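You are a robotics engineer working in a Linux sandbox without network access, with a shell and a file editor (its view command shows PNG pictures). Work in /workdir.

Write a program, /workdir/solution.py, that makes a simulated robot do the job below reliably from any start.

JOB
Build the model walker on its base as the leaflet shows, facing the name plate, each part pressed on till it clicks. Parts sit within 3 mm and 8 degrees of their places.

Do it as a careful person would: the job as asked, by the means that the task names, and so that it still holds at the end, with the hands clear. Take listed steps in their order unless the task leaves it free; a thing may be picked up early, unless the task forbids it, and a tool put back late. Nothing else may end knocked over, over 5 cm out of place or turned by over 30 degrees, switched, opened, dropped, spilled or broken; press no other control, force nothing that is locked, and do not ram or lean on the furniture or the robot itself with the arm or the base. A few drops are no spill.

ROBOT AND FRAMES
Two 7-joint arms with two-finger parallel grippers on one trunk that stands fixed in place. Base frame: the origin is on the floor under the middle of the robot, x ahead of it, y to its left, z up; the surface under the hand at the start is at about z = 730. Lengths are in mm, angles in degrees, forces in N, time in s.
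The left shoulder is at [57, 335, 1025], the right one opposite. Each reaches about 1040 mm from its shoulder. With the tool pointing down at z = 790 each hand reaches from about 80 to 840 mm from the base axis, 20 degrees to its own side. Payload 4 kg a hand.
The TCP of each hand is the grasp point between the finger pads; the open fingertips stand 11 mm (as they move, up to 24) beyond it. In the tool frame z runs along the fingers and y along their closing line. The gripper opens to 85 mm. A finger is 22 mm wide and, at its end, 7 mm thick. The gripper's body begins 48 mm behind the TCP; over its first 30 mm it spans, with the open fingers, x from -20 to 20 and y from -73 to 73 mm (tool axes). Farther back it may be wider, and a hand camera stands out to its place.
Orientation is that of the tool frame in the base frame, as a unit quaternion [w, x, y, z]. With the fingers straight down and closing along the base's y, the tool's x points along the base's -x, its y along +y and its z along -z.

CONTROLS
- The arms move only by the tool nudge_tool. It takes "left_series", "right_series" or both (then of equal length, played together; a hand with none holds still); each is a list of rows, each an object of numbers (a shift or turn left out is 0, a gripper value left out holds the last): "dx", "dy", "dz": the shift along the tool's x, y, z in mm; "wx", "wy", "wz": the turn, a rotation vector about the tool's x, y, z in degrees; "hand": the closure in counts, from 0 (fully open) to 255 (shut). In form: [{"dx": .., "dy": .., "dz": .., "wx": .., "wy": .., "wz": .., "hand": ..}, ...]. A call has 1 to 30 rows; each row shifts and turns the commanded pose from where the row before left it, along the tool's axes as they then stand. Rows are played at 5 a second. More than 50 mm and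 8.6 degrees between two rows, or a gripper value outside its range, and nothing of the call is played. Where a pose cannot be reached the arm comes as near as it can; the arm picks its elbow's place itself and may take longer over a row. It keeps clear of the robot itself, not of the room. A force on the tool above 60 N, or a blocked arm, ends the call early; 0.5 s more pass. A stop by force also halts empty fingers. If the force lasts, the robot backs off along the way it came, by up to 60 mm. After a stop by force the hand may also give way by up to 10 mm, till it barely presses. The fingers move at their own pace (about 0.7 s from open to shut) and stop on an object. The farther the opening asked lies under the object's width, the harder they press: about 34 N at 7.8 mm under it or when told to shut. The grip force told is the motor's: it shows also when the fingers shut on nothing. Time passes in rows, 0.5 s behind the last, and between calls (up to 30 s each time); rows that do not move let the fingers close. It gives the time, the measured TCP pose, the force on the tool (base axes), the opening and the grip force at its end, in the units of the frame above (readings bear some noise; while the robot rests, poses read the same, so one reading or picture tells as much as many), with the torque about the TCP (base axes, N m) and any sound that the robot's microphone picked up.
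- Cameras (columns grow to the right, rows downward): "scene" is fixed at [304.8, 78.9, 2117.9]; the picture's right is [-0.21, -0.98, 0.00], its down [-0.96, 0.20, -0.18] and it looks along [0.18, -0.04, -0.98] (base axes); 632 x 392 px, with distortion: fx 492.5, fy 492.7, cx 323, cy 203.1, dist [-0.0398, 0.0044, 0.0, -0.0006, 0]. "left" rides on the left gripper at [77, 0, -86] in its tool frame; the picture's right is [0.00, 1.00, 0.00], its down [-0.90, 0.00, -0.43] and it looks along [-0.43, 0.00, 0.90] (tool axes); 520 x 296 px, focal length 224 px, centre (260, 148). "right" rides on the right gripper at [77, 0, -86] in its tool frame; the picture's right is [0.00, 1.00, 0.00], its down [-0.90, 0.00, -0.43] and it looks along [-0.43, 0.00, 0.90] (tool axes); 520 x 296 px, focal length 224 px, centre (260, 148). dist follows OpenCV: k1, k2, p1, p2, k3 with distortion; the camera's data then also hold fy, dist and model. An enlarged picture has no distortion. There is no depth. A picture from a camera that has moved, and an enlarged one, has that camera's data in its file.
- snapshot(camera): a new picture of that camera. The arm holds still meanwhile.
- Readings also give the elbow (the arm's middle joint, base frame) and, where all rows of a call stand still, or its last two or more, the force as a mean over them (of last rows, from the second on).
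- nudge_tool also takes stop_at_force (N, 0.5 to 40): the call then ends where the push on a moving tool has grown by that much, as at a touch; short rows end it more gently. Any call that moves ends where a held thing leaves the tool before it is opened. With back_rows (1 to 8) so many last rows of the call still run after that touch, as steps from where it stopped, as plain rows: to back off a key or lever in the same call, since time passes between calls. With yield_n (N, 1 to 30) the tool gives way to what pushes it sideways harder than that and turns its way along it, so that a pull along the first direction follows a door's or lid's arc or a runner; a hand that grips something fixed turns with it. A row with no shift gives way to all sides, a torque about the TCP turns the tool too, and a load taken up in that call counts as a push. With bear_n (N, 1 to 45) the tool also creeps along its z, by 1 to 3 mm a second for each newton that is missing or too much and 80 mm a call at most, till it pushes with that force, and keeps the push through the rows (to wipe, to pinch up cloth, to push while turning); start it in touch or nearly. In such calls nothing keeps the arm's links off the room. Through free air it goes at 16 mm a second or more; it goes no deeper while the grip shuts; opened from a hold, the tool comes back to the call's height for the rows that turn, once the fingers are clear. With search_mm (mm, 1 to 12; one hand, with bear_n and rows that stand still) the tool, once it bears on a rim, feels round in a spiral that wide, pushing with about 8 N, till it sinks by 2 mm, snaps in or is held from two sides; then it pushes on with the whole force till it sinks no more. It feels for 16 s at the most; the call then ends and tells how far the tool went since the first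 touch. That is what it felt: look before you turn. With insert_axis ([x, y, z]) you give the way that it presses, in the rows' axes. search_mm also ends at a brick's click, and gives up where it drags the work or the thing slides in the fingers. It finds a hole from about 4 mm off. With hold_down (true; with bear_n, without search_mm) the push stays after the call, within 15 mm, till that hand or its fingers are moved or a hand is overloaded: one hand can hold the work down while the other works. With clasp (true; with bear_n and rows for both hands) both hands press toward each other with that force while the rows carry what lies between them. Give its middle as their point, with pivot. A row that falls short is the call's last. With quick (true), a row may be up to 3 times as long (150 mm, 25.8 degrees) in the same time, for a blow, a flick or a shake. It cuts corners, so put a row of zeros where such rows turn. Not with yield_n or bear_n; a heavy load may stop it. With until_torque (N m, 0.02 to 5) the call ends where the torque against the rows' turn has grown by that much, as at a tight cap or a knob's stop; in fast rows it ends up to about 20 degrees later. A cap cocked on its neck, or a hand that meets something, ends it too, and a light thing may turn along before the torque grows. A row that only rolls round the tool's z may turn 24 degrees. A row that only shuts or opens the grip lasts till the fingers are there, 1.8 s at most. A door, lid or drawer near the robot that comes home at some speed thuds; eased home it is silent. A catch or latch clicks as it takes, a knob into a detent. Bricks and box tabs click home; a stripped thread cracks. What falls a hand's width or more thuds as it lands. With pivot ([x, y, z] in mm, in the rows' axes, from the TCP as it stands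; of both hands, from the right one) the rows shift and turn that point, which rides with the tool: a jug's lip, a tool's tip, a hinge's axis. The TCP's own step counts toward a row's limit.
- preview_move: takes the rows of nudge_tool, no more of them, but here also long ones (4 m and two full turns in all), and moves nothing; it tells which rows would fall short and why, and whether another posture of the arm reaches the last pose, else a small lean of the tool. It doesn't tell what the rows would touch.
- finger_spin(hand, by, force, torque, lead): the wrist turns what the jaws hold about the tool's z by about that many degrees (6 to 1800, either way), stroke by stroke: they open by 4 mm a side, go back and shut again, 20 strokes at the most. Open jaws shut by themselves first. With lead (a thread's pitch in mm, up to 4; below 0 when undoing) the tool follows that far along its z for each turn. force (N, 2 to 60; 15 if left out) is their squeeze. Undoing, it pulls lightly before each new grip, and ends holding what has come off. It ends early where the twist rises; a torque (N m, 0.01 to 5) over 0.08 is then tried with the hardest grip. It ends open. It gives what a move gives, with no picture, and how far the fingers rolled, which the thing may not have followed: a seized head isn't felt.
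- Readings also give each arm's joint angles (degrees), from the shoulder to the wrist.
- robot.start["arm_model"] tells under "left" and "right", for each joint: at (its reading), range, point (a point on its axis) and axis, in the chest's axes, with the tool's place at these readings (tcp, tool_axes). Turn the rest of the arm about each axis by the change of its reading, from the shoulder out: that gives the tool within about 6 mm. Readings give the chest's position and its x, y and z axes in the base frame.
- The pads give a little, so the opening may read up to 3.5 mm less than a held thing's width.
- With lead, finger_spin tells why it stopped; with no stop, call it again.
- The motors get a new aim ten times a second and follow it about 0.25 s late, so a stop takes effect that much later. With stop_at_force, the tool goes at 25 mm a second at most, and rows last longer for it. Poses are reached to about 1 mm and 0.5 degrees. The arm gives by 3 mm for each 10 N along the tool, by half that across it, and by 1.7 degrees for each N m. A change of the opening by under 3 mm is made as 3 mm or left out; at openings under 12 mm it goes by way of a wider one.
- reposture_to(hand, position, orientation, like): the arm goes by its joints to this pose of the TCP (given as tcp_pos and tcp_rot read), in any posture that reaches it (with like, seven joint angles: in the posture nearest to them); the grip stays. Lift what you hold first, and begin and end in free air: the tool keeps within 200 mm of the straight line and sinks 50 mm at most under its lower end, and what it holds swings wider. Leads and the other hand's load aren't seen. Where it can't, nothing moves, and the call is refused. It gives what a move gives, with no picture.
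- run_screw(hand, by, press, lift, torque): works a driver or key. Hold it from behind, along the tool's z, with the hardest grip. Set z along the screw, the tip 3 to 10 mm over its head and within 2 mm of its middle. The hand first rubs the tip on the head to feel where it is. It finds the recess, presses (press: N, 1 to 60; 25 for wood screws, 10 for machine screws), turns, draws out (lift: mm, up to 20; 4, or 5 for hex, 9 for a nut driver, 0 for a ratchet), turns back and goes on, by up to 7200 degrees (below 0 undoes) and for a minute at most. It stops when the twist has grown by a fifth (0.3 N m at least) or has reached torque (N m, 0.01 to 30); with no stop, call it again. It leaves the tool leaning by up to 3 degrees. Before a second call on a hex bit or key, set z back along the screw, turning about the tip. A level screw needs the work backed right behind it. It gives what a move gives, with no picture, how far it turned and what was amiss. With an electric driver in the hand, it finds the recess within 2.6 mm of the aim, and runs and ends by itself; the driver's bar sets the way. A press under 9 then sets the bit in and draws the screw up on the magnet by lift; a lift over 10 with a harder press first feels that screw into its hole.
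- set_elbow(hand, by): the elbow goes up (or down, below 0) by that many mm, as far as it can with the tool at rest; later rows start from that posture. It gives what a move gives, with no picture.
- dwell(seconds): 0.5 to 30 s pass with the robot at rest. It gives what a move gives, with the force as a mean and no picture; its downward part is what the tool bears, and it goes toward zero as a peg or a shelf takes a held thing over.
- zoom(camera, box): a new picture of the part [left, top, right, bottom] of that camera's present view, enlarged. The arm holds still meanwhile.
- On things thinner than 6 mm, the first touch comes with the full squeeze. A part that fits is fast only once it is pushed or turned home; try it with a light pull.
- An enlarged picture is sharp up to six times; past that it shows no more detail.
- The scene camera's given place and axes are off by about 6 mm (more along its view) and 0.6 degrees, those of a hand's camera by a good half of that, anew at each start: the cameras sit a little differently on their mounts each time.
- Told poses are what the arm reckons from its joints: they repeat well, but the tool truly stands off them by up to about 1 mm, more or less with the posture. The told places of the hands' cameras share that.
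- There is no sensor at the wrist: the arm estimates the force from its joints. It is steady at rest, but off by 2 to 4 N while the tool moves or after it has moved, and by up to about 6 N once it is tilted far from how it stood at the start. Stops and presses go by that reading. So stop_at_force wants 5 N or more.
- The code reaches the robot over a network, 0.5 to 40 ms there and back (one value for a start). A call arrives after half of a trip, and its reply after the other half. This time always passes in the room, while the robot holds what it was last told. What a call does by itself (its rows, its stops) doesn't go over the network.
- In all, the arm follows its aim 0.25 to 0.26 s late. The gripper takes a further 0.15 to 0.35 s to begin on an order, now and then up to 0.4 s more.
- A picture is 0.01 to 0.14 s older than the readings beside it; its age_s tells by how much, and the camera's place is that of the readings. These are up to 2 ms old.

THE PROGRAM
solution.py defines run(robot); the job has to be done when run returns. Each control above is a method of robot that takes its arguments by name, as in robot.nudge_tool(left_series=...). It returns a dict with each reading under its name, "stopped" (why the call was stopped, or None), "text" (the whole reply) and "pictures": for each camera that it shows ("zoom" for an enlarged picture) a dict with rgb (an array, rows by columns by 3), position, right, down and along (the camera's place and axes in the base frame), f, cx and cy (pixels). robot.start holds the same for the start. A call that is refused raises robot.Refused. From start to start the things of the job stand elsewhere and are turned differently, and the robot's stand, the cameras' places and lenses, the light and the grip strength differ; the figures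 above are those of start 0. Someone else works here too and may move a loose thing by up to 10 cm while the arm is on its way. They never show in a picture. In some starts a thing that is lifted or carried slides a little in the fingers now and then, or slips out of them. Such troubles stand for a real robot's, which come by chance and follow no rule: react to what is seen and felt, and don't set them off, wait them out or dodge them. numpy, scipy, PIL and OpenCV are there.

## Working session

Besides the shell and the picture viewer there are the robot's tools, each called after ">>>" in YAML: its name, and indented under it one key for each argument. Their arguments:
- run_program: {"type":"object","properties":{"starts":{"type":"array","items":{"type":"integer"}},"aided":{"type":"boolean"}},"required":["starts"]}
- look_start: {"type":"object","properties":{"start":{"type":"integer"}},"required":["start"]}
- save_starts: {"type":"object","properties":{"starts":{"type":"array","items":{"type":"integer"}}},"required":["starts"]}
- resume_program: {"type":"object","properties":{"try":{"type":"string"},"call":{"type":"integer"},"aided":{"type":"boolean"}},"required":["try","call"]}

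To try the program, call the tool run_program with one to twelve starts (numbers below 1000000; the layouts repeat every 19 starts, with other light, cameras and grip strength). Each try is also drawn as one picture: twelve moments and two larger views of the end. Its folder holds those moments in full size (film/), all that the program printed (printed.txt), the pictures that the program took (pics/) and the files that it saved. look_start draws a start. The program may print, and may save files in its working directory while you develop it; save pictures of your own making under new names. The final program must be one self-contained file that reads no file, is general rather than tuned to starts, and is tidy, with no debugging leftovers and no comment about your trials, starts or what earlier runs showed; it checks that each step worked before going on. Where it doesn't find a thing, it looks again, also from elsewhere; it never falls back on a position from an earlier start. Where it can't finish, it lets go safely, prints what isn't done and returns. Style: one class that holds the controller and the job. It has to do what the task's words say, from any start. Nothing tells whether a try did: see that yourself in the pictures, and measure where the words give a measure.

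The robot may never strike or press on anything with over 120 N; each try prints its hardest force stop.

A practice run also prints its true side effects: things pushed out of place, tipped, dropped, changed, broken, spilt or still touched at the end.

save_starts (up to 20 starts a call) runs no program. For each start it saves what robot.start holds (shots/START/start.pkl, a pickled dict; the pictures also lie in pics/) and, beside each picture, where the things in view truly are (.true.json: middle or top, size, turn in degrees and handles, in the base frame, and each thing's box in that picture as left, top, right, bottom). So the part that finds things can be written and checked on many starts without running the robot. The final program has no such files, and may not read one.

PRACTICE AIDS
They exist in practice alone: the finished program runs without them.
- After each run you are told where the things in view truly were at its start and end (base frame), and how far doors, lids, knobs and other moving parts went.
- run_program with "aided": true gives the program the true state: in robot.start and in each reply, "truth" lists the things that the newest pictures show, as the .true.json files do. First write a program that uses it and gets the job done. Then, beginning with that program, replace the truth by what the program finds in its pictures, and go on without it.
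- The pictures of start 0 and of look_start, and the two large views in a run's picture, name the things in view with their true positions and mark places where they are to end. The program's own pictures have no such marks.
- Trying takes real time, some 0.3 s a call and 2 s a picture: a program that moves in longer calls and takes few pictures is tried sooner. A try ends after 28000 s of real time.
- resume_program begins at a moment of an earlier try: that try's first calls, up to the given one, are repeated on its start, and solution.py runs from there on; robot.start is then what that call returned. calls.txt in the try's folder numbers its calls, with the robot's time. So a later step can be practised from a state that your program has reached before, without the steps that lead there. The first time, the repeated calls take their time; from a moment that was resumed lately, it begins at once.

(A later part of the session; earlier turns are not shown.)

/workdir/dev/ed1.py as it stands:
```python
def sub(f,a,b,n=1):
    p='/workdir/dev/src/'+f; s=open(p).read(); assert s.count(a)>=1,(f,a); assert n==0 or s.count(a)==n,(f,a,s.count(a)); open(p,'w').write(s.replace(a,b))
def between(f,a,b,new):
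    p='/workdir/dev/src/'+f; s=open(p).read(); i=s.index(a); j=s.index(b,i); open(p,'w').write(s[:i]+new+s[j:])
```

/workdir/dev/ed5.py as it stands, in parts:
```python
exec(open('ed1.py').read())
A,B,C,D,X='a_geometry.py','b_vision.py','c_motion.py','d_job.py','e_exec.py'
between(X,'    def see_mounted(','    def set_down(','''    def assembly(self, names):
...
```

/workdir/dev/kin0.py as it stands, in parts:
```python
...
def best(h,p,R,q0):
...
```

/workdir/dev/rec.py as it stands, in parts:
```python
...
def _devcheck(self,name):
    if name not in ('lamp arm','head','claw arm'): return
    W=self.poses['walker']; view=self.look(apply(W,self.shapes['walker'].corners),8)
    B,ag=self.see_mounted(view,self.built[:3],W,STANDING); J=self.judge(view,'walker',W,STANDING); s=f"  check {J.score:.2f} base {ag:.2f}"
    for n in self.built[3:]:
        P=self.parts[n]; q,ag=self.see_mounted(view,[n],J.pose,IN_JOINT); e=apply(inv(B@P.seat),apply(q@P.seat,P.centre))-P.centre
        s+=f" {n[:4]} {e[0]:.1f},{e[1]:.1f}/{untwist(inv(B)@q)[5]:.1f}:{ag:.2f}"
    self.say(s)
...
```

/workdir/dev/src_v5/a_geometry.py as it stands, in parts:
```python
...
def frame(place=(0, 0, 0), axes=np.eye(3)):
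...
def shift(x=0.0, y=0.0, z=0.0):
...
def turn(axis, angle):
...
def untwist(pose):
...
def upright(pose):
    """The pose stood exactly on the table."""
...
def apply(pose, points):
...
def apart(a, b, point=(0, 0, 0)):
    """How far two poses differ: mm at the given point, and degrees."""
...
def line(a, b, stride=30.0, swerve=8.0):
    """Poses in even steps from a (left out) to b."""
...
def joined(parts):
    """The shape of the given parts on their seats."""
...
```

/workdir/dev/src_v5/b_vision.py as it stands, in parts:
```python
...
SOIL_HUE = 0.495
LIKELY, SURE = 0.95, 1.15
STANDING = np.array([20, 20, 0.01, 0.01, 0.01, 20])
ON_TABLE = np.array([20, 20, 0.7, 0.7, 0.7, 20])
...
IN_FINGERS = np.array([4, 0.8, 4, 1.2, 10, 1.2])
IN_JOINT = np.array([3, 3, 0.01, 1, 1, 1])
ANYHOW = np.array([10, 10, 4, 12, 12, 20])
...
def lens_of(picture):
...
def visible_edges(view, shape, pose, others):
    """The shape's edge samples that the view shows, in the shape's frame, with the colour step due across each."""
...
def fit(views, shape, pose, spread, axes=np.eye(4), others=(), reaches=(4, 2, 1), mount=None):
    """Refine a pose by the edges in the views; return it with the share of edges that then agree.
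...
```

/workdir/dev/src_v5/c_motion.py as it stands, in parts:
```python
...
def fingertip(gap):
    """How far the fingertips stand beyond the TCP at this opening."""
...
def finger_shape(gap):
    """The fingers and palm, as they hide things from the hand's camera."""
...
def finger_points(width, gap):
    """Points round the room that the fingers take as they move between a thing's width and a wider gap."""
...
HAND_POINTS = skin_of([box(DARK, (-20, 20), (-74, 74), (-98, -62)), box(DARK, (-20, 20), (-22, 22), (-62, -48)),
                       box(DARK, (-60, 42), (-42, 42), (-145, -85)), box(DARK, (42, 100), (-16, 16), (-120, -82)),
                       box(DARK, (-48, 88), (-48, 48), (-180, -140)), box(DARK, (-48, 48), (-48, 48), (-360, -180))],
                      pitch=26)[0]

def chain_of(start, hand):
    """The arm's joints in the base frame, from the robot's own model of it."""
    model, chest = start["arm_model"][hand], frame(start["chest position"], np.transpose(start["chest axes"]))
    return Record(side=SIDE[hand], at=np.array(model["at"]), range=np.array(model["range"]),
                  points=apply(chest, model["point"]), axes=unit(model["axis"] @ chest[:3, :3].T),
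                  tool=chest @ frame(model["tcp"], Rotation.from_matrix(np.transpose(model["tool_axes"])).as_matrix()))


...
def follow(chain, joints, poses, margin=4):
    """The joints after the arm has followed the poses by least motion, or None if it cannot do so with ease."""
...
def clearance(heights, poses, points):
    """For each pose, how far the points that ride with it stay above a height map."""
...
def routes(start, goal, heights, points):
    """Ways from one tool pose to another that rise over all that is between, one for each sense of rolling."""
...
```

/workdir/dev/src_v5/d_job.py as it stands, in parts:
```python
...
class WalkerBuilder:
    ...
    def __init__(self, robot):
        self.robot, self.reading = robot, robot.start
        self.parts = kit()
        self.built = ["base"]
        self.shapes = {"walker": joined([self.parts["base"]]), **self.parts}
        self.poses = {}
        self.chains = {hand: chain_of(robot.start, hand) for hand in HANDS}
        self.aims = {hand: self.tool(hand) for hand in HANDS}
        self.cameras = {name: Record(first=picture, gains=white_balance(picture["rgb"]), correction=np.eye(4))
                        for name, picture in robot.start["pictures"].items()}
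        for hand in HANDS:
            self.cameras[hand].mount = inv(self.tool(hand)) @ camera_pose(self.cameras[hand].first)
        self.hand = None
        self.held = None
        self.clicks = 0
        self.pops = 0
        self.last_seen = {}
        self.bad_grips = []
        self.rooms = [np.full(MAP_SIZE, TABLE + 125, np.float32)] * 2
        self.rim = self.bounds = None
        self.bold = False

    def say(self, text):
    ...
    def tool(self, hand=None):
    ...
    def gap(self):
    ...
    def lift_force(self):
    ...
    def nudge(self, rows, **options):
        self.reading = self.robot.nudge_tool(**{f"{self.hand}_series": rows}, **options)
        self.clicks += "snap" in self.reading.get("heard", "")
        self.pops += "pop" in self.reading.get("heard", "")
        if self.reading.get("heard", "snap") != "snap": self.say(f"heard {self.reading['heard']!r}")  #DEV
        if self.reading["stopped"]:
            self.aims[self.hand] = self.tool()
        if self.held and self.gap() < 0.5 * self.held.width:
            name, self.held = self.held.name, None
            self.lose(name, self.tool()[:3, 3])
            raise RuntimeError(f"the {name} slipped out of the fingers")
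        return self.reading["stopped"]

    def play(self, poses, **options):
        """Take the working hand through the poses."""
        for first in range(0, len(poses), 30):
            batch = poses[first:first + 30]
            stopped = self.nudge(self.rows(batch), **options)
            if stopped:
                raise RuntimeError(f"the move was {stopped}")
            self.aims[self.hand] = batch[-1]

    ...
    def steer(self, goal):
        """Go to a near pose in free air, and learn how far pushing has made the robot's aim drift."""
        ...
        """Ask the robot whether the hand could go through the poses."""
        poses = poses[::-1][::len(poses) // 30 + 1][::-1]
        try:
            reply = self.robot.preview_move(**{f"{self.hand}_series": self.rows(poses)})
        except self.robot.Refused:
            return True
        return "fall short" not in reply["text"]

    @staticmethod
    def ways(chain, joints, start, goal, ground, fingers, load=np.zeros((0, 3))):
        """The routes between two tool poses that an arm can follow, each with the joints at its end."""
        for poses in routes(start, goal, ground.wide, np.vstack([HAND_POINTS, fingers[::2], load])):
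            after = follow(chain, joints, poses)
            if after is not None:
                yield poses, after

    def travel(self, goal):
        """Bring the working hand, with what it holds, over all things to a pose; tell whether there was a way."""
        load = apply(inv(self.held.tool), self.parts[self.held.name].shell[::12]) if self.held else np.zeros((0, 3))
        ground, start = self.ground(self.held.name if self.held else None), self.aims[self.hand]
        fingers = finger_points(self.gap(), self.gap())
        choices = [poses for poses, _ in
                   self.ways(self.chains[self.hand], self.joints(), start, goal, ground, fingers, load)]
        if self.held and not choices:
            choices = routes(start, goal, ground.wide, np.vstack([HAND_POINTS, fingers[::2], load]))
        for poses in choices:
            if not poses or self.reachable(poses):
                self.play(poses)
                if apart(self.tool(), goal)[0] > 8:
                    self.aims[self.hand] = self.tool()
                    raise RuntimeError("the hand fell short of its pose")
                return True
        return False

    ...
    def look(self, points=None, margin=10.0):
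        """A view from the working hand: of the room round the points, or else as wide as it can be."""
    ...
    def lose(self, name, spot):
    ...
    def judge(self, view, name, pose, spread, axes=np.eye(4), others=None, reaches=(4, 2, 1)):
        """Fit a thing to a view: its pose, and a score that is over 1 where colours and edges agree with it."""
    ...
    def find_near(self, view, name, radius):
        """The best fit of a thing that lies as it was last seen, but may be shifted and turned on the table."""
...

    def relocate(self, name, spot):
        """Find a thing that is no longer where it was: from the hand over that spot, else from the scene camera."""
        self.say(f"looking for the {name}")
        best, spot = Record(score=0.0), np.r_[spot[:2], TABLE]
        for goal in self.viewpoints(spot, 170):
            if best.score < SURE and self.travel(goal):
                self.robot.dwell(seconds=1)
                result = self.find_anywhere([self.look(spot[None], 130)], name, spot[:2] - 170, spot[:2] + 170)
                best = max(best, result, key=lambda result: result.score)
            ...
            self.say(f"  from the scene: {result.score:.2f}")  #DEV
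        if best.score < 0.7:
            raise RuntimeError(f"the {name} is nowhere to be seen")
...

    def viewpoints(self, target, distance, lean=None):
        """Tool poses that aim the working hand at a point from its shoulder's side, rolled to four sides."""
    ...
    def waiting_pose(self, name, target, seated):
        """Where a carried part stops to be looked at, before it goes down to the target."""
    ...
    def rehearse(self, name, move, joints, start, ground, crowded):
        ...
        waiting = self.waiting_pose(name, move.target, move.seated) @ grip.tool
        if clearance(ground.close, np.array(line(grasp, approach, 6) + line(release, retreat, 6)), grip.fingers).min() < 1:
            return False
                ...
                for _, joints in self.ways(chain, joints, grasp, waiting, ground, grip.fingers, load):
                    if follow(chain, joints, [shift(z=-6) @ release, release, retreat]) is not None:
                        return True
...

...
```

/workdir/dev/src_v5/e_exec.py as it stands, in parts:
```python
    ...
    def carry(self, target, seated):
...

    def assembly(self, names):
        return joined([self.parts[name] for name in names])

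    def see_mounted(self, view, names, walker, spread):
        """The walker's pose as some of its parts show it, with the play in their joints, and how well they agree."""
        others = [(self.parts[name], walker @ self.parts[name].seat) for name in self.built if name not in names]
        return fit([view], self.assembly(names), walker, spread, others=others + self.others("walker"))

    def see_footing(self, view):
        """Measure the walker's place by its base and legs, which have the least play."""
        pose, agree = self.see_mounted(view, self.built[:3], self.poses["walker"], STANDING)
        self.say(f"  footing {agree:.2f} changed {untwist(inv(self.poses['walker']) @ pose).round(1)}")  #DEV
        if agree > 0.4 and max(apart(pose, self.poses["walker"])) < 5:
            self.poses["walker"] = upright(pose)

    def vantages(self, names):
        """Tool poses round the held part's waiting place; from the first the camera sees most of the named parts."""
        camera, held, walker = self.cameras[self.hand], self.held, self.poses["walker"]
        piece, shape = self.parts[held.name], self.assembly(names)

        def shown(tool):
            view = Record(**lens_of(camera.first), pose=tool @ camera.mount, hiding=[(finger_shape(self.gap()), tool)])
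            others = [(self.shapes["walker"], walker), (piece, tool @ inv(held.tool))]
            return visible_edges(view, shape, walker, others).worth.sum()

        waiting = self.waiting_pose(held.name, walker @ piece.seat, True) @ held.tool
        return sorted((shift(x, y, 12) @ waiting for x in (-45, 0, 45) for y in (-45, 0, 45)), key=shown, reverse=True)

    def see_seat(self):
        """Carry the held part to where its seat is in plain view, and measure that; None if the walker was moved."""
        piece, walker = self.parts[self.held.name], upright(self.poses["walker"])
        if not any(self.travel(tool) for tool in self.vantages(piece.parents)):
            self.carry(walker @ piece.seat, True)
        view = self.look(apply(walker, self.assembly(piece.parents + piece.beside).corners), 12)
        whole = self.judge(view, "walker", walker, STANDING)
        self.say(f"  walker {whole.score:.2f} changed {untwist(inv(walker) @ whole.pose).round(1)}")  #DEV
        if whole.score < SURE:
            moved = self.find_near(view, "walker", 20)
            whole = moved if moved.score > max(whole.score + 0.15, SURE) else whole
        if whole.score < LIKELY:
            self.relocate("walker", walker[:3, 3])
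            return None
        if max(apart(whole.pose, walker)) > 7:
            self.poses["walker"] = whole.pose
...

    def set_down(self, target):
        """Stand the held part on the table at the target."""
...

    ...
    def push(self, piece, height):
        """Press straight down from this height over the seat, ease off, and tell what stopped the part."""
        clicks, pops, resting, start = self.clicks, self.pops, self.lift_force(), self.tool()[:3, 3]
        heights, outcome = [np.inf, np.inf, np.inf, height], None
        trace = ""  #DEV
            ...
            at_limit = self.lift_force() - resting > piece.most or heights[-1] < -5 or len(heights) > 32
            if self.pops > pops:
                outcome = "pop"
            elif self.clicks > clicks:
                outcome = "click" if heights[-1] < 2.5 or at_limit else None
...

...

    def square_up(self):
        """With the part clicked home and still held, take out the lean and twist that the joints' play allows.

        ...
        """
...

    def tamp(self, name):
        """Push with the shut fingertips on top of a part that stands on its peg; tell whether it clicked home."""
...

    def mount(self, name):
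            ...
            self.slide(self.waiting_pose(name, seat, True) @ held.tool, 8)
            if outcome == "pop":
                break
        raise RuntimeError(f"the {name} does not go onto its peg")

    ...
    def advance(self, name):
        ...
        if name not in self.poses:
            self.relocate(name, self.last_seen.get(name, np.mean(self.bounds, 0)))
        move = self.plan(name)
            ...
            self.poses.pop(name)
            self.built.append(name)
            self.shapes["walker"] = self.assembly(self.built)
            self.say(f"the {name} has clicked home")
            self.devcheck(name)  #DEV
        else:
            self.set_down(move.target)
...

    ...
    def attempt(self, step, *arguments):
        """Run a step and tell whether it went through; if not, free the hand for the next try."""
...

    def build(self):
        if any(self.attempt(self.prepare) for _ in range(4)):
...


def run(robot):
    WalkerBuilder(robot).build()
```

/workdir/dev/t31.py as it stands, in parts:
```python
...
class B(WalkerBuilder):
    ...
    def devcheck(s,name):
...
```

```bash
cd /workdir/dev && cat > ed6.py <<'E'
exec(open('ed1.py').read())
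sub('b_vision.py','IN_JOINT = np.array([3, 3, 0.01, 1, 1, 1])','IN_JOINT = np.array([4, 4, 0.3, 3, 3, 3])')
sub('c_motion.py','''def chain_of(start, hand):''','''def bulk_of(fingers, piece=None, tool=None):
    """Points round the whole hand, and round the part that it holds with the tool at this pose in the part's frame."""
    return np.vstack([HAND_POINTS, fingers[::2], *([apply(inv(tool), piece.shell[::12])] if piece else [])])


def chain_of(start, hand):''')
between('d_job.py','    @staticmethod\n    def ways(','        for poses in choices:','''    def bulk(self):
        fingers = finger_points(self.gap(), self.gap())
        return bulk_of(fingers, self.parts[self.held.name], self.held.tool) if self.held else bulk_of(fingers)

    @staticmethod
    def ways(chain, joints, start, goal, ground, bulk):
        """The routes between two tool poses that an arm can follow, each with the joints at its end."""
        for poses in routes(start, goal, ground.wide, bulk):
            after = follow(chain, joints, poses)
            if after is not None:
                yield poses, after

    def travel(self, goal):
        """Bring the working hand, with what it holds, over all things to a pose; tell whether there was a way."""
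        ground, start, bulk = self.ground(self.held.name if self.held else None), self.aims[self.hand], self.bulk()
        choices = [poses for poses, _ in self.ways(self.chains[self.hand], self.joints(), start, goal, ground, bulk)]
        if self.held and not choices:
            choices = routes(start, goal, ground.wide, bulk)
''')
between('d_job.py','        if clearance(ground.close, np.array(line(grasp, approach','                    if follow(chain, joints, [shift(z=-6)','''        passes = np.array(line(grasp, approach, 6) + line(release, retreat, 6))
        if clearance(ground.close, passes, grip.fingers).min() < 1:
            return False
        laden = bulk_of(grip.fingers, self.parts[name], grip.tool)
        for _, joints in self.ways(chain, joints, start, approach, crowded, bulk_of(grip.fingers)):
            joints = follow(chain, joints, [grasp])
            if joints is not None:
                for _, joints in self.ways(chain, joints, grasp, waiting, ground, laden):
''')
between('d_job.py','        self.clicks += "snap"','    def play(self','''        heard = self.reading.get("heard", "")
        self.clicks += "snap" in heard
        if heard not in ("", "snap"): self.say(f"heard {heard!r}")  #DEV
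        if self.reading["stopped"] or "pop" in heard:
            self.aims[self.hand] = self.tool()
        self.unchecked |= "pop" in heard
        if self.held and self.gap() < 0.5 * self.held.width:
            name, self.held = self.held.name, None
            self.lose(name, self.tool()[:3, 3])
            raise RuntimeError(f"the {name} slipped out of the fingers")
        if "pop" in heard:
            raise RuntimeError("a joint has come apart")
        return self.reading["stopped"]

''')
sub('d_job.py','        self.pops = 0\n','        self.unchecked = False\n')
between('e_exec.py','    def see_mounted(','    def set_down(','''    def see_mounted(self, view, names, walker, spread):
        """The walker's pose as some of its parts show it, with the play in their joints, and how well they agree."""
        others = [(self.parts[name], walker @ self.parts[name].seat) for name in self.built if name not in names]
        return max((fit([view], self.assembly(names), walker, spread, np.eye(4), others + self.others("walker"), reaches)
                    for reaches in ((4, 2, 1), (7, 4, 2, 1))), key=lambda result: result[1])

    def see_footing(self):
        """Measure the walker's place by its base and legs, which have the least play."""
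        walker, names = self.poses["walker"], self.built[:3]
        view = self.look(apply(walker, self.assembly(names).corners), 8)
        pose, agree = self.see_mounted(view, names, walker, STANDING)
        self.say(f"  footing {agree:.2f} changed {untwist(inv(self.poses['walker']) @ pose).round(1)}")  #DEV
        if agree > 0.4 and max(apart(pose, walker)) < 5:
            self.poses["walker"] = upright(pose)

    def vantages(self, names):
        """Clear tool poses round the held part's waiting place, by how much the camera sees of the named parts."""
        camera, held, walker = self.cameras[self.hand], self.held, self.poses["walker"]
        piece, shape = self.parts[held.name], self.assembly(names)

        def shown(tool):
            view = Record(**lens_of(camera.first), pose=tool @ camera.mount, hiding=[(finger_shape(self.gap()), tool)])
            others = [(self.shapes["walker"], walker), (piece, tool @ inv(held.tool))]
            return visible_edges(view, shape, walker, others).worth.sum() / norm((view.pose - walker)[:3, 3])

        waiting = self.waiting_pose(held.name, walker @ piece.seat, True) @ held.tool
        tools = np.array([shift(x, y, 12) @ waiting for x in (-45, 0, 45) for y in (-45, 0, 45)])
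        tools[:, 2, 3] += np.maximum(14 - clearance(self.ground(held.name).wide, tools, self.bulk()), 0)
        return sorted(tools, key=shown, reverse=True)

    def see_seat(self):
        """Carry the held part to where its seat is in plain view, and measure that; None if the walker was moved."""
        piece, walker = self.parts[self.held.name], upright(self.poses["walker"])
        if not any(self.travel(tool) for tool in self.vantages(piece.parents)):
            self.carry(walker @ piece.seat, True)
        view = self.look(apply(walker, self.assembly(piece.parents + piece.beside).corners), 12)
        whole = self.judge(view, "walker", walker, STANDING)
        self.say(f"  walker {whole.score:.2f} changed {untwist(inv(walker) @ whole.pose).round(1)}")  #DEV
        if whole.score < SURE:
            moved = self.find_near(view, "walker", 20)
            whole = moved if moved.score > max(whole.score + 0.15, SURE) else whole
        bearers = {name: self.see_mounted(view, [name], whole.pose, IN_JOINT) for name in piece.parents if name != "base"}
        if whole.score < LIKELY and not any(agree > PLAIN for _, agree in bearers.values()):
            self.relocate("walker", walker[:3, 3])
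            return None
        if max(apart(whole.pose, walker)) > 7:
            self.poses["walker"] = whole.pose
            return None
        if not bearers:
            self.poses["walker"] = whole.pose
        seat, tip, play = whole.pose @ piece.seat, (0, 0, piece.peg_height), np.zeros(3)
        for name, (pose, agree) in bearers.items():
            corners = apply(self.parts[name].seat, self.parts[name].corners)
            sunk = apply(whole.pose, corners)[:, 2].min() - apply(pose, corners)[:, 2].min()
            sight = apply(seat, tip) - view.pose[:3, 3]
            seen = apply(pose @ piece.seat, tip) + sight * sunk / min(sight[2], -0.6 * norm(sight))
            play += (seen - apply(seat, tip)) * (agree > PLAIN) / len(bearers)
            self.say(f"  play {agree:.2f} {(seen - apply(seat, tip)).round(1)} turned {untwist(inv(whole.pose) @ pose)[3:].round(1)}")  #DEV
        return shift(*play) @ seat

    def unseen_parts(self):
        """The built parts that are not seen on their seats, nor bear one that is: from here, else from other sides."""
        walker, shape, unseen = self.poses["walker"], self.shapes["walker"], self.built[1:]
        for goal in [None, *self.viewpoints(apply(walker, shape.centre), 130, 30)]:
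            if unseen and (goal is None or self.travel(goal)):
                view, borne = self.look(apply(walker, shape.corners), 8), set()
                for name in unseen[::-1]:
                    if name in borne or self.see_mounted(view, [name], walker, IN_JOINT)[1] > PLAIN:
                        borne |= {name, *self.parts[name].parents}
                unseen = [name for name in unseen if name not in borne]
                self.say(f"  review unseen {unseen}")  #DEV
        return unseen

    def review(self):
        """Check that all built parts are still on. One that is found lying elsewhere is to be pressed on again."""
        unseen, self.unchecked = self.unseen_parts(), False
        if unseen and unseen == self.built[1:]:
            self.relocate("walker", self.poses["walker"][:3, 3])
            unseen = self.unseen_parts()
        before = self.built
        self.set_built([name for name in before if name not in unseen])
        for name in unseen:
            self.lose(name, self.poses["walker"][:3, 3])
        if unseen and not any(self.attempt(self.relocate, name, self.last_seen[name], SURE) for name in unseen):
            self.set_built(before)

''')
sub('b_vision.py','LIKELY, SURE = 0.95, 1.15\n','LIKELY, SURE = 0.95, 1.15  # scores of a fit, by colours and edges\nPLAIN = 0.5  # the share of its edges that show a part to be there\n')
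sub('d_job.py','''    def relocate(self, name, spot):''','''    def relocate(self, name, spot, least=0.7):''')
sub('d_job.py','if best.score < 0.7:','if best.score < least:')
between('e_exec.py','        clicks, pops, resting','        heights, outcome','        clicks, resting, start = self.clicks, self.lift_force(), self.tool()[:3, 3]\n')
sub('e_exec.py','''            if self.pops > pops:
                outcome = "pop"
            elif self.clicks''','''            if self.clicks''')
sub('e_exec.py','''            if outcome == "pop":
                break
''','')
between('e_exec.py','    def square_up(','    def tamp(','''    def straighten(self, goal):
        """Bring the hand, while it holds a part of the walker, exactly over a pose."""
        pinch = (0, 0, fingertip(self.held.width) - 8)
        for _ in range(4):
            self.say(f"  square {(self.tool() - goal)[:3, 3].round(1)} {apart(goal, self.tool())[1]:.1f} force {self.reading[self.hand + '_wrist_force']}")  #DEV
            if norm((apply(goal, pinch) - apply(self.tool(), pinch))[:2]) < 0.5 and apart(goal, self.tool())[1] < 1:
                break
            self.steer(goal)

    def square_up(self):
        """With the part clicked home and still held, take out the lean and twist that the joints' play allows.

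        The torso is centred by way of the head, which is twisted to and fro by less and less.
        """
        held, piece = self.held, self.parts[self.held.name]
        self.see_footing()
        goal = shift(z=0.3 if piece.overhung else -0.5) @ self.poses["walker"] @ piece.seat @ held.tool
        self.straighten(goal)
        if held.name == "head":
            head = self.aims[self.hand] @ inv(held.tool)
            stops = [head @ turn("z", angle) @ held.tool for angle in (0, 6.5, -5.5, 4.7, -4, 3.3, 0)]
            self.play([pose for a, b in zip(stops, stops[1:]) for pose in line(a, b, swerve=5) + [b, b]])
            self.straighten(goal)

''')
sub('e_exec.py','''            self.built.append(name)
            self.shapes["walker"] = self.assembly(self.built)
            self.say(f"the {name} has clicked home")
            self.devcheck(name)  #DEV
''','''            self.set_built(self.built + [name])
            self.unchecked = True
            self.say(f"the {name} has clicked home")
''')
sub('e_exec.py','''    def assembly(self, names):
        return joined([self.parts[name] for name in names])

''','''    def assembly(self, names):
        return joined([self.parts[name] for name in names])

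    def set_built(self, names):
        self.built = [name for name in self.parts if name in names]
        self.shapes["walker"] = self.assembly(self.built)

''')
between('e_exec.py','    def build(self):','def run(robot):','''    def missing(self):
        return [name for name in self.parts if name not in self.built]

    def build(self):
        if any(self.attempt(self.prepare) for _ in range(4)):
            tries = []
            while self.missing() and tries.count(self.missing()[0]) < 14:
                tries.append(self.missing()[0])
                self.attempt(self.advance, tries[-1])
                if self.unchecked:
                    self.attempt(self.review)
                    self.devcheck(self.built[-1])  #DEV
        self.attempt(self.use, None)
        self.say(f"not done: {', '.join(self.missing())}" if self.missing() else "the walker is built")


''')
E
python3 ed6.py && sed -i "s/if name not in ('lamp arm','head','claw arm'): return/if name != 'head': return/" rec.py && ./mk.sh && grep -n "pops" src/*.py
```

```text
1720 ../solution.py
```

```bash
cd /workdir/dev && cat > ed7.py <<'E'
exec(open('ed1.py').read())
between('e_exec.py','    def review(self):','    def set_down(','''    def review(self):
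        """Check that all built parts are still on. If one is found lying elsewhere, it is to be pressed on again."""
        unseen, self.unchecked = self.unseen_parts(), False
        if unseen and unseen == self.built[1:]:
            self.relocate("walker", self.poses["walker"][:3, 3])
            unseen = self.unseen_parts()
        walker, before = self.poses["walker"], self.built
        self.set_built(set(before) - set(unseen))
        for name in unseen:
            self.lose(name, walker[:3, 3])
            if (self.attempt(self.relocate, name, walker[:3, 3], SURE)
                    and apart(self.poses[name], walker @ self.parts[name].seat, self.parts[name].centre)[0] > 10):
                self.say(f"the {name} has come off")
                return
            self.poses.pop(name, None)
        self.set_built(before)

''')
sub('e_exec.py','shape.centre), 130, 30)','shape.centre), 150)')
sub('e_exec.py','self.last_seen.get(name, np.mean(self.bounds, 0))','self.last_seen.get(name, self.poses["walker"][:3, 3])')
sub('e_exec.py','''            self.lose(name, walker[:3, 3])
            if (self.attempt''','''            if (self.attempt''')
E
python3 ed7.py && ./mk.sh
```

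```text
1723 ../solution.py
```

>>> run_program:
  starts: [18,16,29,30,31,32]
  aided: true

```text
start 18: the program ran to its end; ended at 586 s after 513 calls; force stops 0; side effects: none; picture: runs/022_start18/film.png
truly, at the start (base frame, mm): model base middle [684.0, 6.0, 741.0], turned 17.0 degrees; bent model leg middle [638.0, -190.0, 740.0], turned -92.0 degrees; straight model leg middle [552.0, -72.0, 740.0], turned 125.0 degrees; model hip block middle [536.0, -246.0, 742.0], turned -132.0 degrees; model torso middle [726.0, -225.0, 755.0], turned 125.0 degrees; claw arm middle [816.0, -101.0, 745.0], turned 6.0 degrees; lamp arm middle [478.0, 70.0, 742.0], turned -74.0 degrees; model head middle [573.0, 99.0, 740.0], turned 110.0 degrees; black piano key middle [528.0, -346.0, 744.0], turned -93.0 degrees; blue patch lead middle [504.0, 286.0, 733.0]; blue plug middle [596.0, 265.0, 736.0], turned -90.0 degrees; a piano key middle [509.0, -398.0, 738.0], turned -92.0 degrees; blue plug middle [596.0, 307.0, 736.0], turned -90.0 degrees; black piano key middle [688.0, -331.0, 744.0], turned -93.0 degrees; yellow plug middle [596.0, 357.0, 736.0], turned -90.0 degrees; yellow patch lead middle [504.0, 378.0, 733.0]
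truly, at the end (base frame, mm): model base middle [684.0, 7.0, 741.0], turned 16.0 degrees; bent model leg middle [668.0, -11.0, 783.0], turned 16.0 degrees; straight model leg middle [701.0, 23.0, 784.0], turned 16.0 degrees; model hip block middle [685.0, 6.0, 826.0], turned 16.0 degrees; model torso middle [684.0, 10.0, 855.0], turned 16.0 degrees; claw arm middle [649.0, -19.0, 843.0], turned 18.0 degrees; lamp arm middle [728.0, 7.0, 843.0], turned 16.0 degrees; model head middle [685.0, 6.0, 882.0], turned 16.0 degrees; d piano key middle [509.0, -450.0, 738.0], turned -89.0 degrees; high c piano key middle [509.0, -502.0, 738.0], turned -87.0 degrees; white patch lead middle [504.0, 471.0, 733.0]; a piano key middle [509.0, -398.0, 738.0], turned -92.0 degrees; f piano key middle [509.0, -554.0, 738.0], turned -92.0 degrees; yellow patch lead middle [504.0, 378.0, 733.0]; black piano key middle [528.0, -346.0, 744.0], turned -93.0 degrees; low c piano key middle [509.0, -606.0, 738.0], turned -87.0 degrees
  98.7 s  trouble: the bent leg slipped out of the fingers
  99.9 s  looking for the bent leg
 119.5 s  trouble: the bent leg slipped out of the fingers
 120.6 s  looking for the bent leg
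 366.7 s  trouble: the claw arm slipped out of the fingers
 368.0 s  looking for the claw arm
 586.0 s  the walker is built
 bent 0.7,0.1,-0.6/0/0 stra -0.2,0.5,0.4/0/0 hip 0.7,0.6,-0.5/0/0 tors 0.8,0.6,-0.5/0/0 claw 1.2,-0.7,0.1/2/0 lamp 0.3,-0.0,0.1/0/1 head 0.7,-0.2,-0.5/0/0

start 16: the program ran to its end; ended at 547 s after 485 calls; force stops 0; side effects: none; picture: runs/022_start16/film.png
truly, at the start (base frame, mm): model base middle [599.0, -15.0, 741.0], turned -170.0 degrees; bent model leg middle [472.0, -76.0, 740.0], turned 48.0 degrees; straight model leg middle [613.0, 211.0, 740.0], turned -89.0 degrees; model hip block middle [606.0, -217.0, 742.0], turned 68.0 degrees; model torso middle [453.0, -189.0, 755.0], turned -87.0 degrees; claw arm middle [759.0, 51.0, 745.0], turned -30.0 degrees; lamp arm middle [751.0, -100.0, 742.0], turned 150.0 degrees; model head middle [403.0, 43.0, 740.0], turned -121.0 degrees; blue plug middle [546.0, 265.0, 736.0], turned -90.0 degrees; blue patch lead middle [454.0, 286.0, 733.0]; blue plug middle [546.0, 307.0, 736.0], turned -90.0 degrees; yellow plug middle [546.0, 357.0, 736.0], turned -90.0 degrees; yellow patch lead middle [454.0, 378.0, 733.0]; yellow plug middle [546.0, 399.0, 736.0], turned -90.0 degrees; black piano key middle [477.0, -346.0, 744.0], turned -93.0 degrees; white plug middle [546.0, 449.0, 736.0], turned -90.0 degrees
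truly, at the end (base frame, mm): model base middle [599.0, -14.0, 741.0], turned -169.0 degrees; bent model leg middle [617.0, 2.0, 783.0], turned -170.0 degrees; straight model leg middle [580.0, -28.0, 784.0], turned -170.0 degrees; model hip block middle [598.0, -12.0, 826.0], turned -170.0 degrees; model torso middle [599.0, -16.0, 855.0], turned -171.0 degrees; claw arm middle [637.0, 7.0, 843.0], turned -170.0 degrees; lamp arm middle [555.0, -9.0, 843.0], turned -168.0 degrees; model head middle [598.0, -13.0, 882.0], turned -170.0 degrees; d piano key middle [459.0, -450.0, 738.0], turned -89.0 degrees; high c piano key middle [459.0, -502.0, 738.0], turned -87.0 degrees; white patch lead middle [455.0, 471.0, 733.0]; a piano key middle [459.0, -398.0, 738.0], turned -92.0 degrees; f piano key middle [459.0, -554.0, 738.0], turned -92.0 degrees; yellow patch lead middle [454.0, 378.0, 733.0]; white plug middle [546.0, 449.0, 736.0], turned -90.0 degrees; white plug middle [546.0, 491.0, 736.0], turned -90.0 degrees
 424.7 s  trouble: the lamp arm slipped out of the fingers
 425.9 s  looking for the lamp arm
 547.1 s  the walker is built
 bent 0.3,0.7,-0.6/-1/0 stra 0.3,-0.1,0.4/-1/0 hip 0.6,-0.4,-0.5/-1/0 tors 0.4,-0.3,-0.5/-2/0 claw 0.7,1.3,0.2/-1/1 lamp 0.2,-1.2,0.2/1/0 head 0.8,-0.2,-0.5/-1/0

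start 29: the program ran to its end; ended at 466 s after 402 calls; force stops 0; side effects: none; picture: runs/022_start29/film.png
truly, at the start (base frame, mm): model base middle [673.0, 186.0, 741.0], turned -123.0 degrees; bent model leg middle [547.0, -165.0, 740.0], turned -99.0 degrees; straight model leg middle [736.0, 37.0, 740.0], turned -121.0 degrees; model hip block middle [730.0, -76.0, 742.0], turned -179.0 degrees; model torso middle [671.0, -149.0, 755.0], turned -90.0 degrees; claw arm middle [542.0, -32.0, 745.0], turned 116.0 degrees; lamp arm middle [495.0, 109.0, 742.0], turned 85.0 degrees; model head middle [437.0, 209.0, 740.0], turned 132.0 degrees; black piano key middle [528.0, -296.0, 744.0], turned -93.0 degrees; blue patch lead middle [504.0, 336.0, 733.0]; blue plug middle [596.0, 315.0, 736.0], turned -90.0 degrees; blue plug middle [596.0, 357.0, 736.0], turned -90.0 degrees; a piano key middle [509.0, -348.0, 738.0], turned -92.0 degrees; black piano key middle [688.0, -281.0, 744.0], turned -93.0 degrees; yellow patch lead middle [504.0, 428.0, 733.0]; yellow plug middle [596.0, 407.0, 736.0], turned -90.0 degrees
truly, at the end (base frame, mm): model base middle [673.0, 186.0, 741.0], turned -122.0 degrees; bent model leg middle [673.0, 210.0, 784.0], turned -123.0 degrees; straight model leg middle [670.0, 163.0, 784.0], turned -123.0 degrees; model hip block middle [671.0, 187.0, 827.0], turned -123.0 degrees; model torso middle [675.0, 184.0, 855.0], turned -123.0 degrees; claw arm middle [683.0, 229.0, 843.0], turned -121.0 degrees; lamp arm middle [640.0, 157.0, 843.0], turned -122.0 degrees; model head middle [672.0, 186.0, 882.0], turned -122.0 degrees; f piano key middle [509.0, -504.0, 738.0], turned -92.0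 degrees; high c piano key middle [509.0, -452.0, 738.0], turned -87.0 degrees; d piano key middle [509.0, -400.0, 738.0], turned -89.0 degrees; yellow patch lead middle [504.0, 428.0, 733.0]; white patch lead middle [504.0, 521.0, 733.0]; low c piano key middle [509.0, -556.0, 738.0], turned -87.0 degrees; a piano key middle [509.0, -348.0, 738.0], turned -92.0 degrees; blue patch lead middle [504.0, 336.0, 733.0]
 465.8 s  the walker is built
 bent 0.6,0.2,0.4/-1/0 stra 0.1,-0.6,0.4/-1/0 hip 0.2,-0.4,0.5/-1/0 tors 0.6,0.5,-0.5/-1/0 claw 0.3,0.3,0.2/1/1 lamp 0.1,-0.5,0.2/0/1 head 0.5,0.2,-0.5/0/0

start 30: the program ran to its end; ended at 668 s after 479 calls; force stops 0; side effects: none; picture: runs/022_start30/film.png
truly, at the start (base frame, mm): model base middle [716.0, 32.0, 741.0], turned -79.0 degrees; bent model leg middle [719.0, -122.0, 740.0], turned -170.0 degrees; straight model leg middle [458.0, 127.0, 740.0], turned 55.0 degrees; model hip block middle [536.0, 5.0, 742.0], turned -145.0 degrees; model torso middle [536.0, -111.0, 755.0], turned 82.0 degrees; claw arm middle [652.0, -308.0, 745.0], turned -120.0 degrees; lamp arm middle [554.0, 125.0, 742.0], turned -165.0 degrees; model head middle [672.0, -230.0, 740.0], turned -5.0 degrees; blue patch lead middle [504.0, 236.0, 733.0]; blue plug middle [596.0, 215.0, 736.0], turned -90.0 degrees; blue plug middle [596.0, 257.0, 736.0], turned -90.0 degrees; yellow patch lead middle [504.0, 328.0, 733.0]; yellow plug middle [596.0, 307.0, 736.0], turned -90.0 degrees; black piano key middle [527.0, -396.0, 744.0], turned -93.0 degrees; yellow plug middle [596.0, 349.0, 736.0], turned -90.0 degrees; white plug middle [596.0, 399.0, 736.0], turned -90.0 degrees
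truly, at the end (base frame, mm): model base middle [713.0, 31.0, 741.0], turned -79.0 degrees; bent model leg middle [697.0, 51.0, 785.0], turned -78.0 degrees; straight model leg middle [727.0, 14.0, 785.0], turned -81.0 degrees; model hip block middle [713.0, 35.0, 828.0], turned -81.0 degrees; model torso middle [667.0, 165.0, 754.0], turned 94.0 degrees; claw arm middle [651.0, 122.0, 745.0], turned 96.0 degrees; lamp arm middle [534.0, 47.0, 742.0], turned -93.0 degrees; model head middle [672.0, -230.0, 740.0], turned -5.0 degrees; a piano key middle [509.0, -448.0, 738.0], turned -92.0 degrees; d piano key middle [509.0, -500.0, 738.0], turned -89.0 degrees; white patch lead middle [505.0, 421.0, 733.0]; black piano key middle [527.0, -396.0, 744.0], turned -93.0 degrees; high c piano key middle [509.0, -552.0, 738.0], turned -87.0 degrees; f piano key middle [509.0, -604.0, 738.0], turned -92.0 degrees; yellow patch lead middle [504.0, 328.0, 733.0]; white plug middle [596.0, 441.0, 736.0], turned -90.0 degrees
 456.6 s  heard 'pop'
 456.6 s  trouble: a joint has come apart
 478.1 s  looking for the torso
 531.8 s  trouble: the torso is nowhere to be seen
 531.8 s  looking for the claw arm
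 575.6 s  looking for the torso
 600.0 s  trouble: there is no way to bring the torso to its seat
 621.4 s  trouble: there is no way to bring the torso to its seat
 633.5 s  trouble: there is no way to bring the torso to its seat
 633.5 s  trouble: there is no way to bring the torso to its seat
 633.5 s  trouble: there is no way to bring the torso to its seat
 633.5 s  trouble: there is no way to bring the torso to its seat
 633.5 s  trouble: there is no way to bring the torso to its seat
 633.5 s  trouble: there is no way to bring the torso to its seat
 633.5 s  trouble: there is no way to bring the torso to its seat
 633.5 s  trouble: there is no way to bring the torso to its seat
 633.5 s  trouble: there is no way to bring the torso to its seat
 633.5 s  trouble: there is no way to bring the torso to its seat
 633.5 s  trouble: there is no way to bring the torso to its seat
 668.4 s  not done: torso, claw arm, lamp arm, head
 bent -1.7,1.1,1.4/1/3 stra -1.6,0.3,1.4/-2/2 hip -3.9,2.6,1.5/-2/1 tors -140.3,-21.8,-101.5/173/123 claw -59.1,-28.8,-97.8/175/123 lamp -91.9,-160.6,-100.8/-14/72 head 248.4,-89.0,-142.5/74/0

start 31: the program ran to its end; ended at 622 s after 516 calls; force stops 0; side effects: none; picture: runs/022_start31/film.png
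truly, at the start (base frame, mm): model base middle [732.0, 78.0, 741.0], turned 88.0 degrees; bent model leg middle [552.0, -180.0, 740.0], turned -176.0 degrees; straight model leg middle [577.0, 178.0, 740.0], turned -165.0 degrees; model hip block middle [534.0, -35.0, 742.0], turned 122.0 degrees; model torso middle [688.0, -96.0, 755.0], turned -43.0 degrees; claw arm middle [436.0, 167.0, 745.0], turned 1.0 degrees; lamp arm middle [610.0, 266.0, 742.0], turned 159.0 degrees; model head middle [519.0, 272.0, 740.0], turned 147.0 degrees; black piano key middle [528.0, -246.0, 744.0], turned -93.0 degrees; a piano key middle [509.0, -298.0, 738.0], turned -92.0 degrees; blue patch lead middle [504.0, 386.0, 733.0]; black piano key middle [688.0, -231.0, 744.0], turned -93.0 degrees; black piano key middle [678.0, -273.0, 744.0], turned -86.0 degrees; blue plug middle [596.0, 365.0, 736.0], turned -90.0 degrees; d piano key middle [509.0, -350.0, 738.0], turned -89.0 degrees; blue plug middle [596.0, 407.0, 736.0], turned -90.0 degrees
truly, at the end (base frame, mm): model base middle [733.0, 77.0, 741.0], turned 89.0 degrees; bent model leg middle [745.0, 56.0, 784.0], turned 88.0 degrees; straight model leg middle [723.0, 98.0, 784.0], turned 90.0 degrees; model hip block middle [735.0, 77.0, 827.0], turned 89.0 degrees; model torso middle [731.0, 78.0, 856.0], turned 89.0 degrees; claw arm middle [746.0, 36.0, 843.0], turned 89.0 degrees; lamp arm middle [746.0, 119.0, 843.0], turned 89.0 degrees; model head middle [734.0, 78.0, 883.0], turned 90.0 degrees; f piano key middle [509.0, -454.0, 738.0], turned -92.0 degrees; low c piano key middle [509.0, -506.0, 738.0], turned -87.0 degrees; yellow patch lead middle [504.0, 478.0, 733.0]; high c piano key middle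 [509.0, -402.0, 738.0], turned -87.0 degrees; blue patch lead middle [504.0, 386.0, 733.0]; white patch lead middle [504.0, 571.0, 733.0]; d piano key middle [509.0, -350.0, 738.0], turned -89.0 degrees; yellow plug middle [596.0, 457.0, 736.0], turned -90.0 degrees
 293.6 s  trouble: the claw arm slipped out of the fingers
 294.7 s  looking for the claw arm
 325.4 s  heard 'thud'
 325.4 s  trouble: the claw arm slipped out of the fingers
 326.4 s  looking for the claw arm
 461.9 s  trouble: the lamp arm slipped out of the fingers
 463.0 s  looking for the lamp arm
 495.0 s  trouble: the lamp arm slipped out of the fingers
 496.1 s  looking for the lamp arm
 622.2 s  the walker is built
 bent 0.2,0.6,0.4/-1/0 stra -0.2,0.2,0.4/1/0 hip 0.0,-0.2,0.5/0/0 tors 1.0,-0.2,0.5/0/0 claw 1.3,0.9,0.2/0/1 lamp 0.2,-0.2,0.2/0/0 head 1.0,0.0,0.5/1/0

start 32: the program ran to its end; ended at 466 s after 410 calls; force stops 0; side effects: none; picture: runs/022_start32/film.png
truly, at the start (base frame, mm): model base middle [576.0, 201.0, 741.0], turned 100.0 degrees; bent model leg middle [570.0, -91.0, 740.0], turned 139.0 degrees; straight model leg middle [766.0, 161.0, 740.0], turned 52.0 degrees; model hip block middle [833.0, 46.0, 742.0], turned 125.0 degrees; model torso middle [772.0, -182.0, 755.0], turned 152.0 degrees; claw arm middle [418.0, 176.0, 745.0], turned -158.0 degrees; lamp arm middle [610.0, 29.0, 742.0], turned -14.0 degrees; model head middle [531.0, 27.0, 740.0], turned -42.0 degrees; blue patch lead middle [504.0, 336.0, 733.0]; blue plug middle [596.0, 315.0, 736.0], turned -90.0 degrees; blue plug middle [596.0, 357.0, 736.0], turned -90.0 degrees; yellow patch lead middle [504.0, 428.0, 733.0]; yellow plug middle [596.0, 407.0, 736.0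], turned -90.0 degrees; yellow plug middle [596.0, 449.0, 736.0], turned -90.0 degrees; white patch lead middle [504.0, 521.0, 733.0]; white plug middle [596.0, 499.0, 736.0], turned -90.0 degrees
truly, at the end (base frame, mm): model base middle [576.0, 201.0, 741.0], turned 99.0 degrees; bent model leg middle [591.0, 183.0, 784.0], turned 99.0 degrees; straight model leg middle [562.0, 220.0, 783.0], turned 99.0 degrees; model hip block middle [577.0, 202.0, 827.0], turned 98.0 degrees; model torso middle [572.0, 201.0, 856.0], turned 99.0 degrees; claw arm middle [596.0, 162.0, 844.0], turned 99.0 degrees; lamp arm middle [580.0, 245.0, 844.0], turned 100.0 degrees; model head middle [575.0, 201.0, 883.0], turned 100.0 degrees; f piano key middle [509.0, -504.0, 738.0], turned -92.0 degrees; high c piano key middle [509.0, -452.0, 738.0], turned -87.0 degrees; d piano key middle [509.0, -400.0, 738.0], turned -89.0 degrees; yellow patch lead middle [504.0, 428.0, 733.0]; white patch lead middle [504.0, 521.0, 733.0]; low c piano key middle [509.0, -556.0, 738.0], turned -87.0 degrees; a piano key middle [509.0, -348.0, 738.0], turned -92.0 degrees; blue patch lead middle [504.0, 336.0, 733.0]
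 465.9 s  the walker is built
 bent 0.9,1.0,0.4/0/1 stra -0.0,0.7,-0.6/0/0 hip 0.8,0.7,0.5/-1/1 tors 0.6,1.7,0.5/0/1 claw 0.4,1.0,1.2/0/0 lamp 0.8,1.3,1.2/1/1 head 0.2,2.0,0.5/1/1
```

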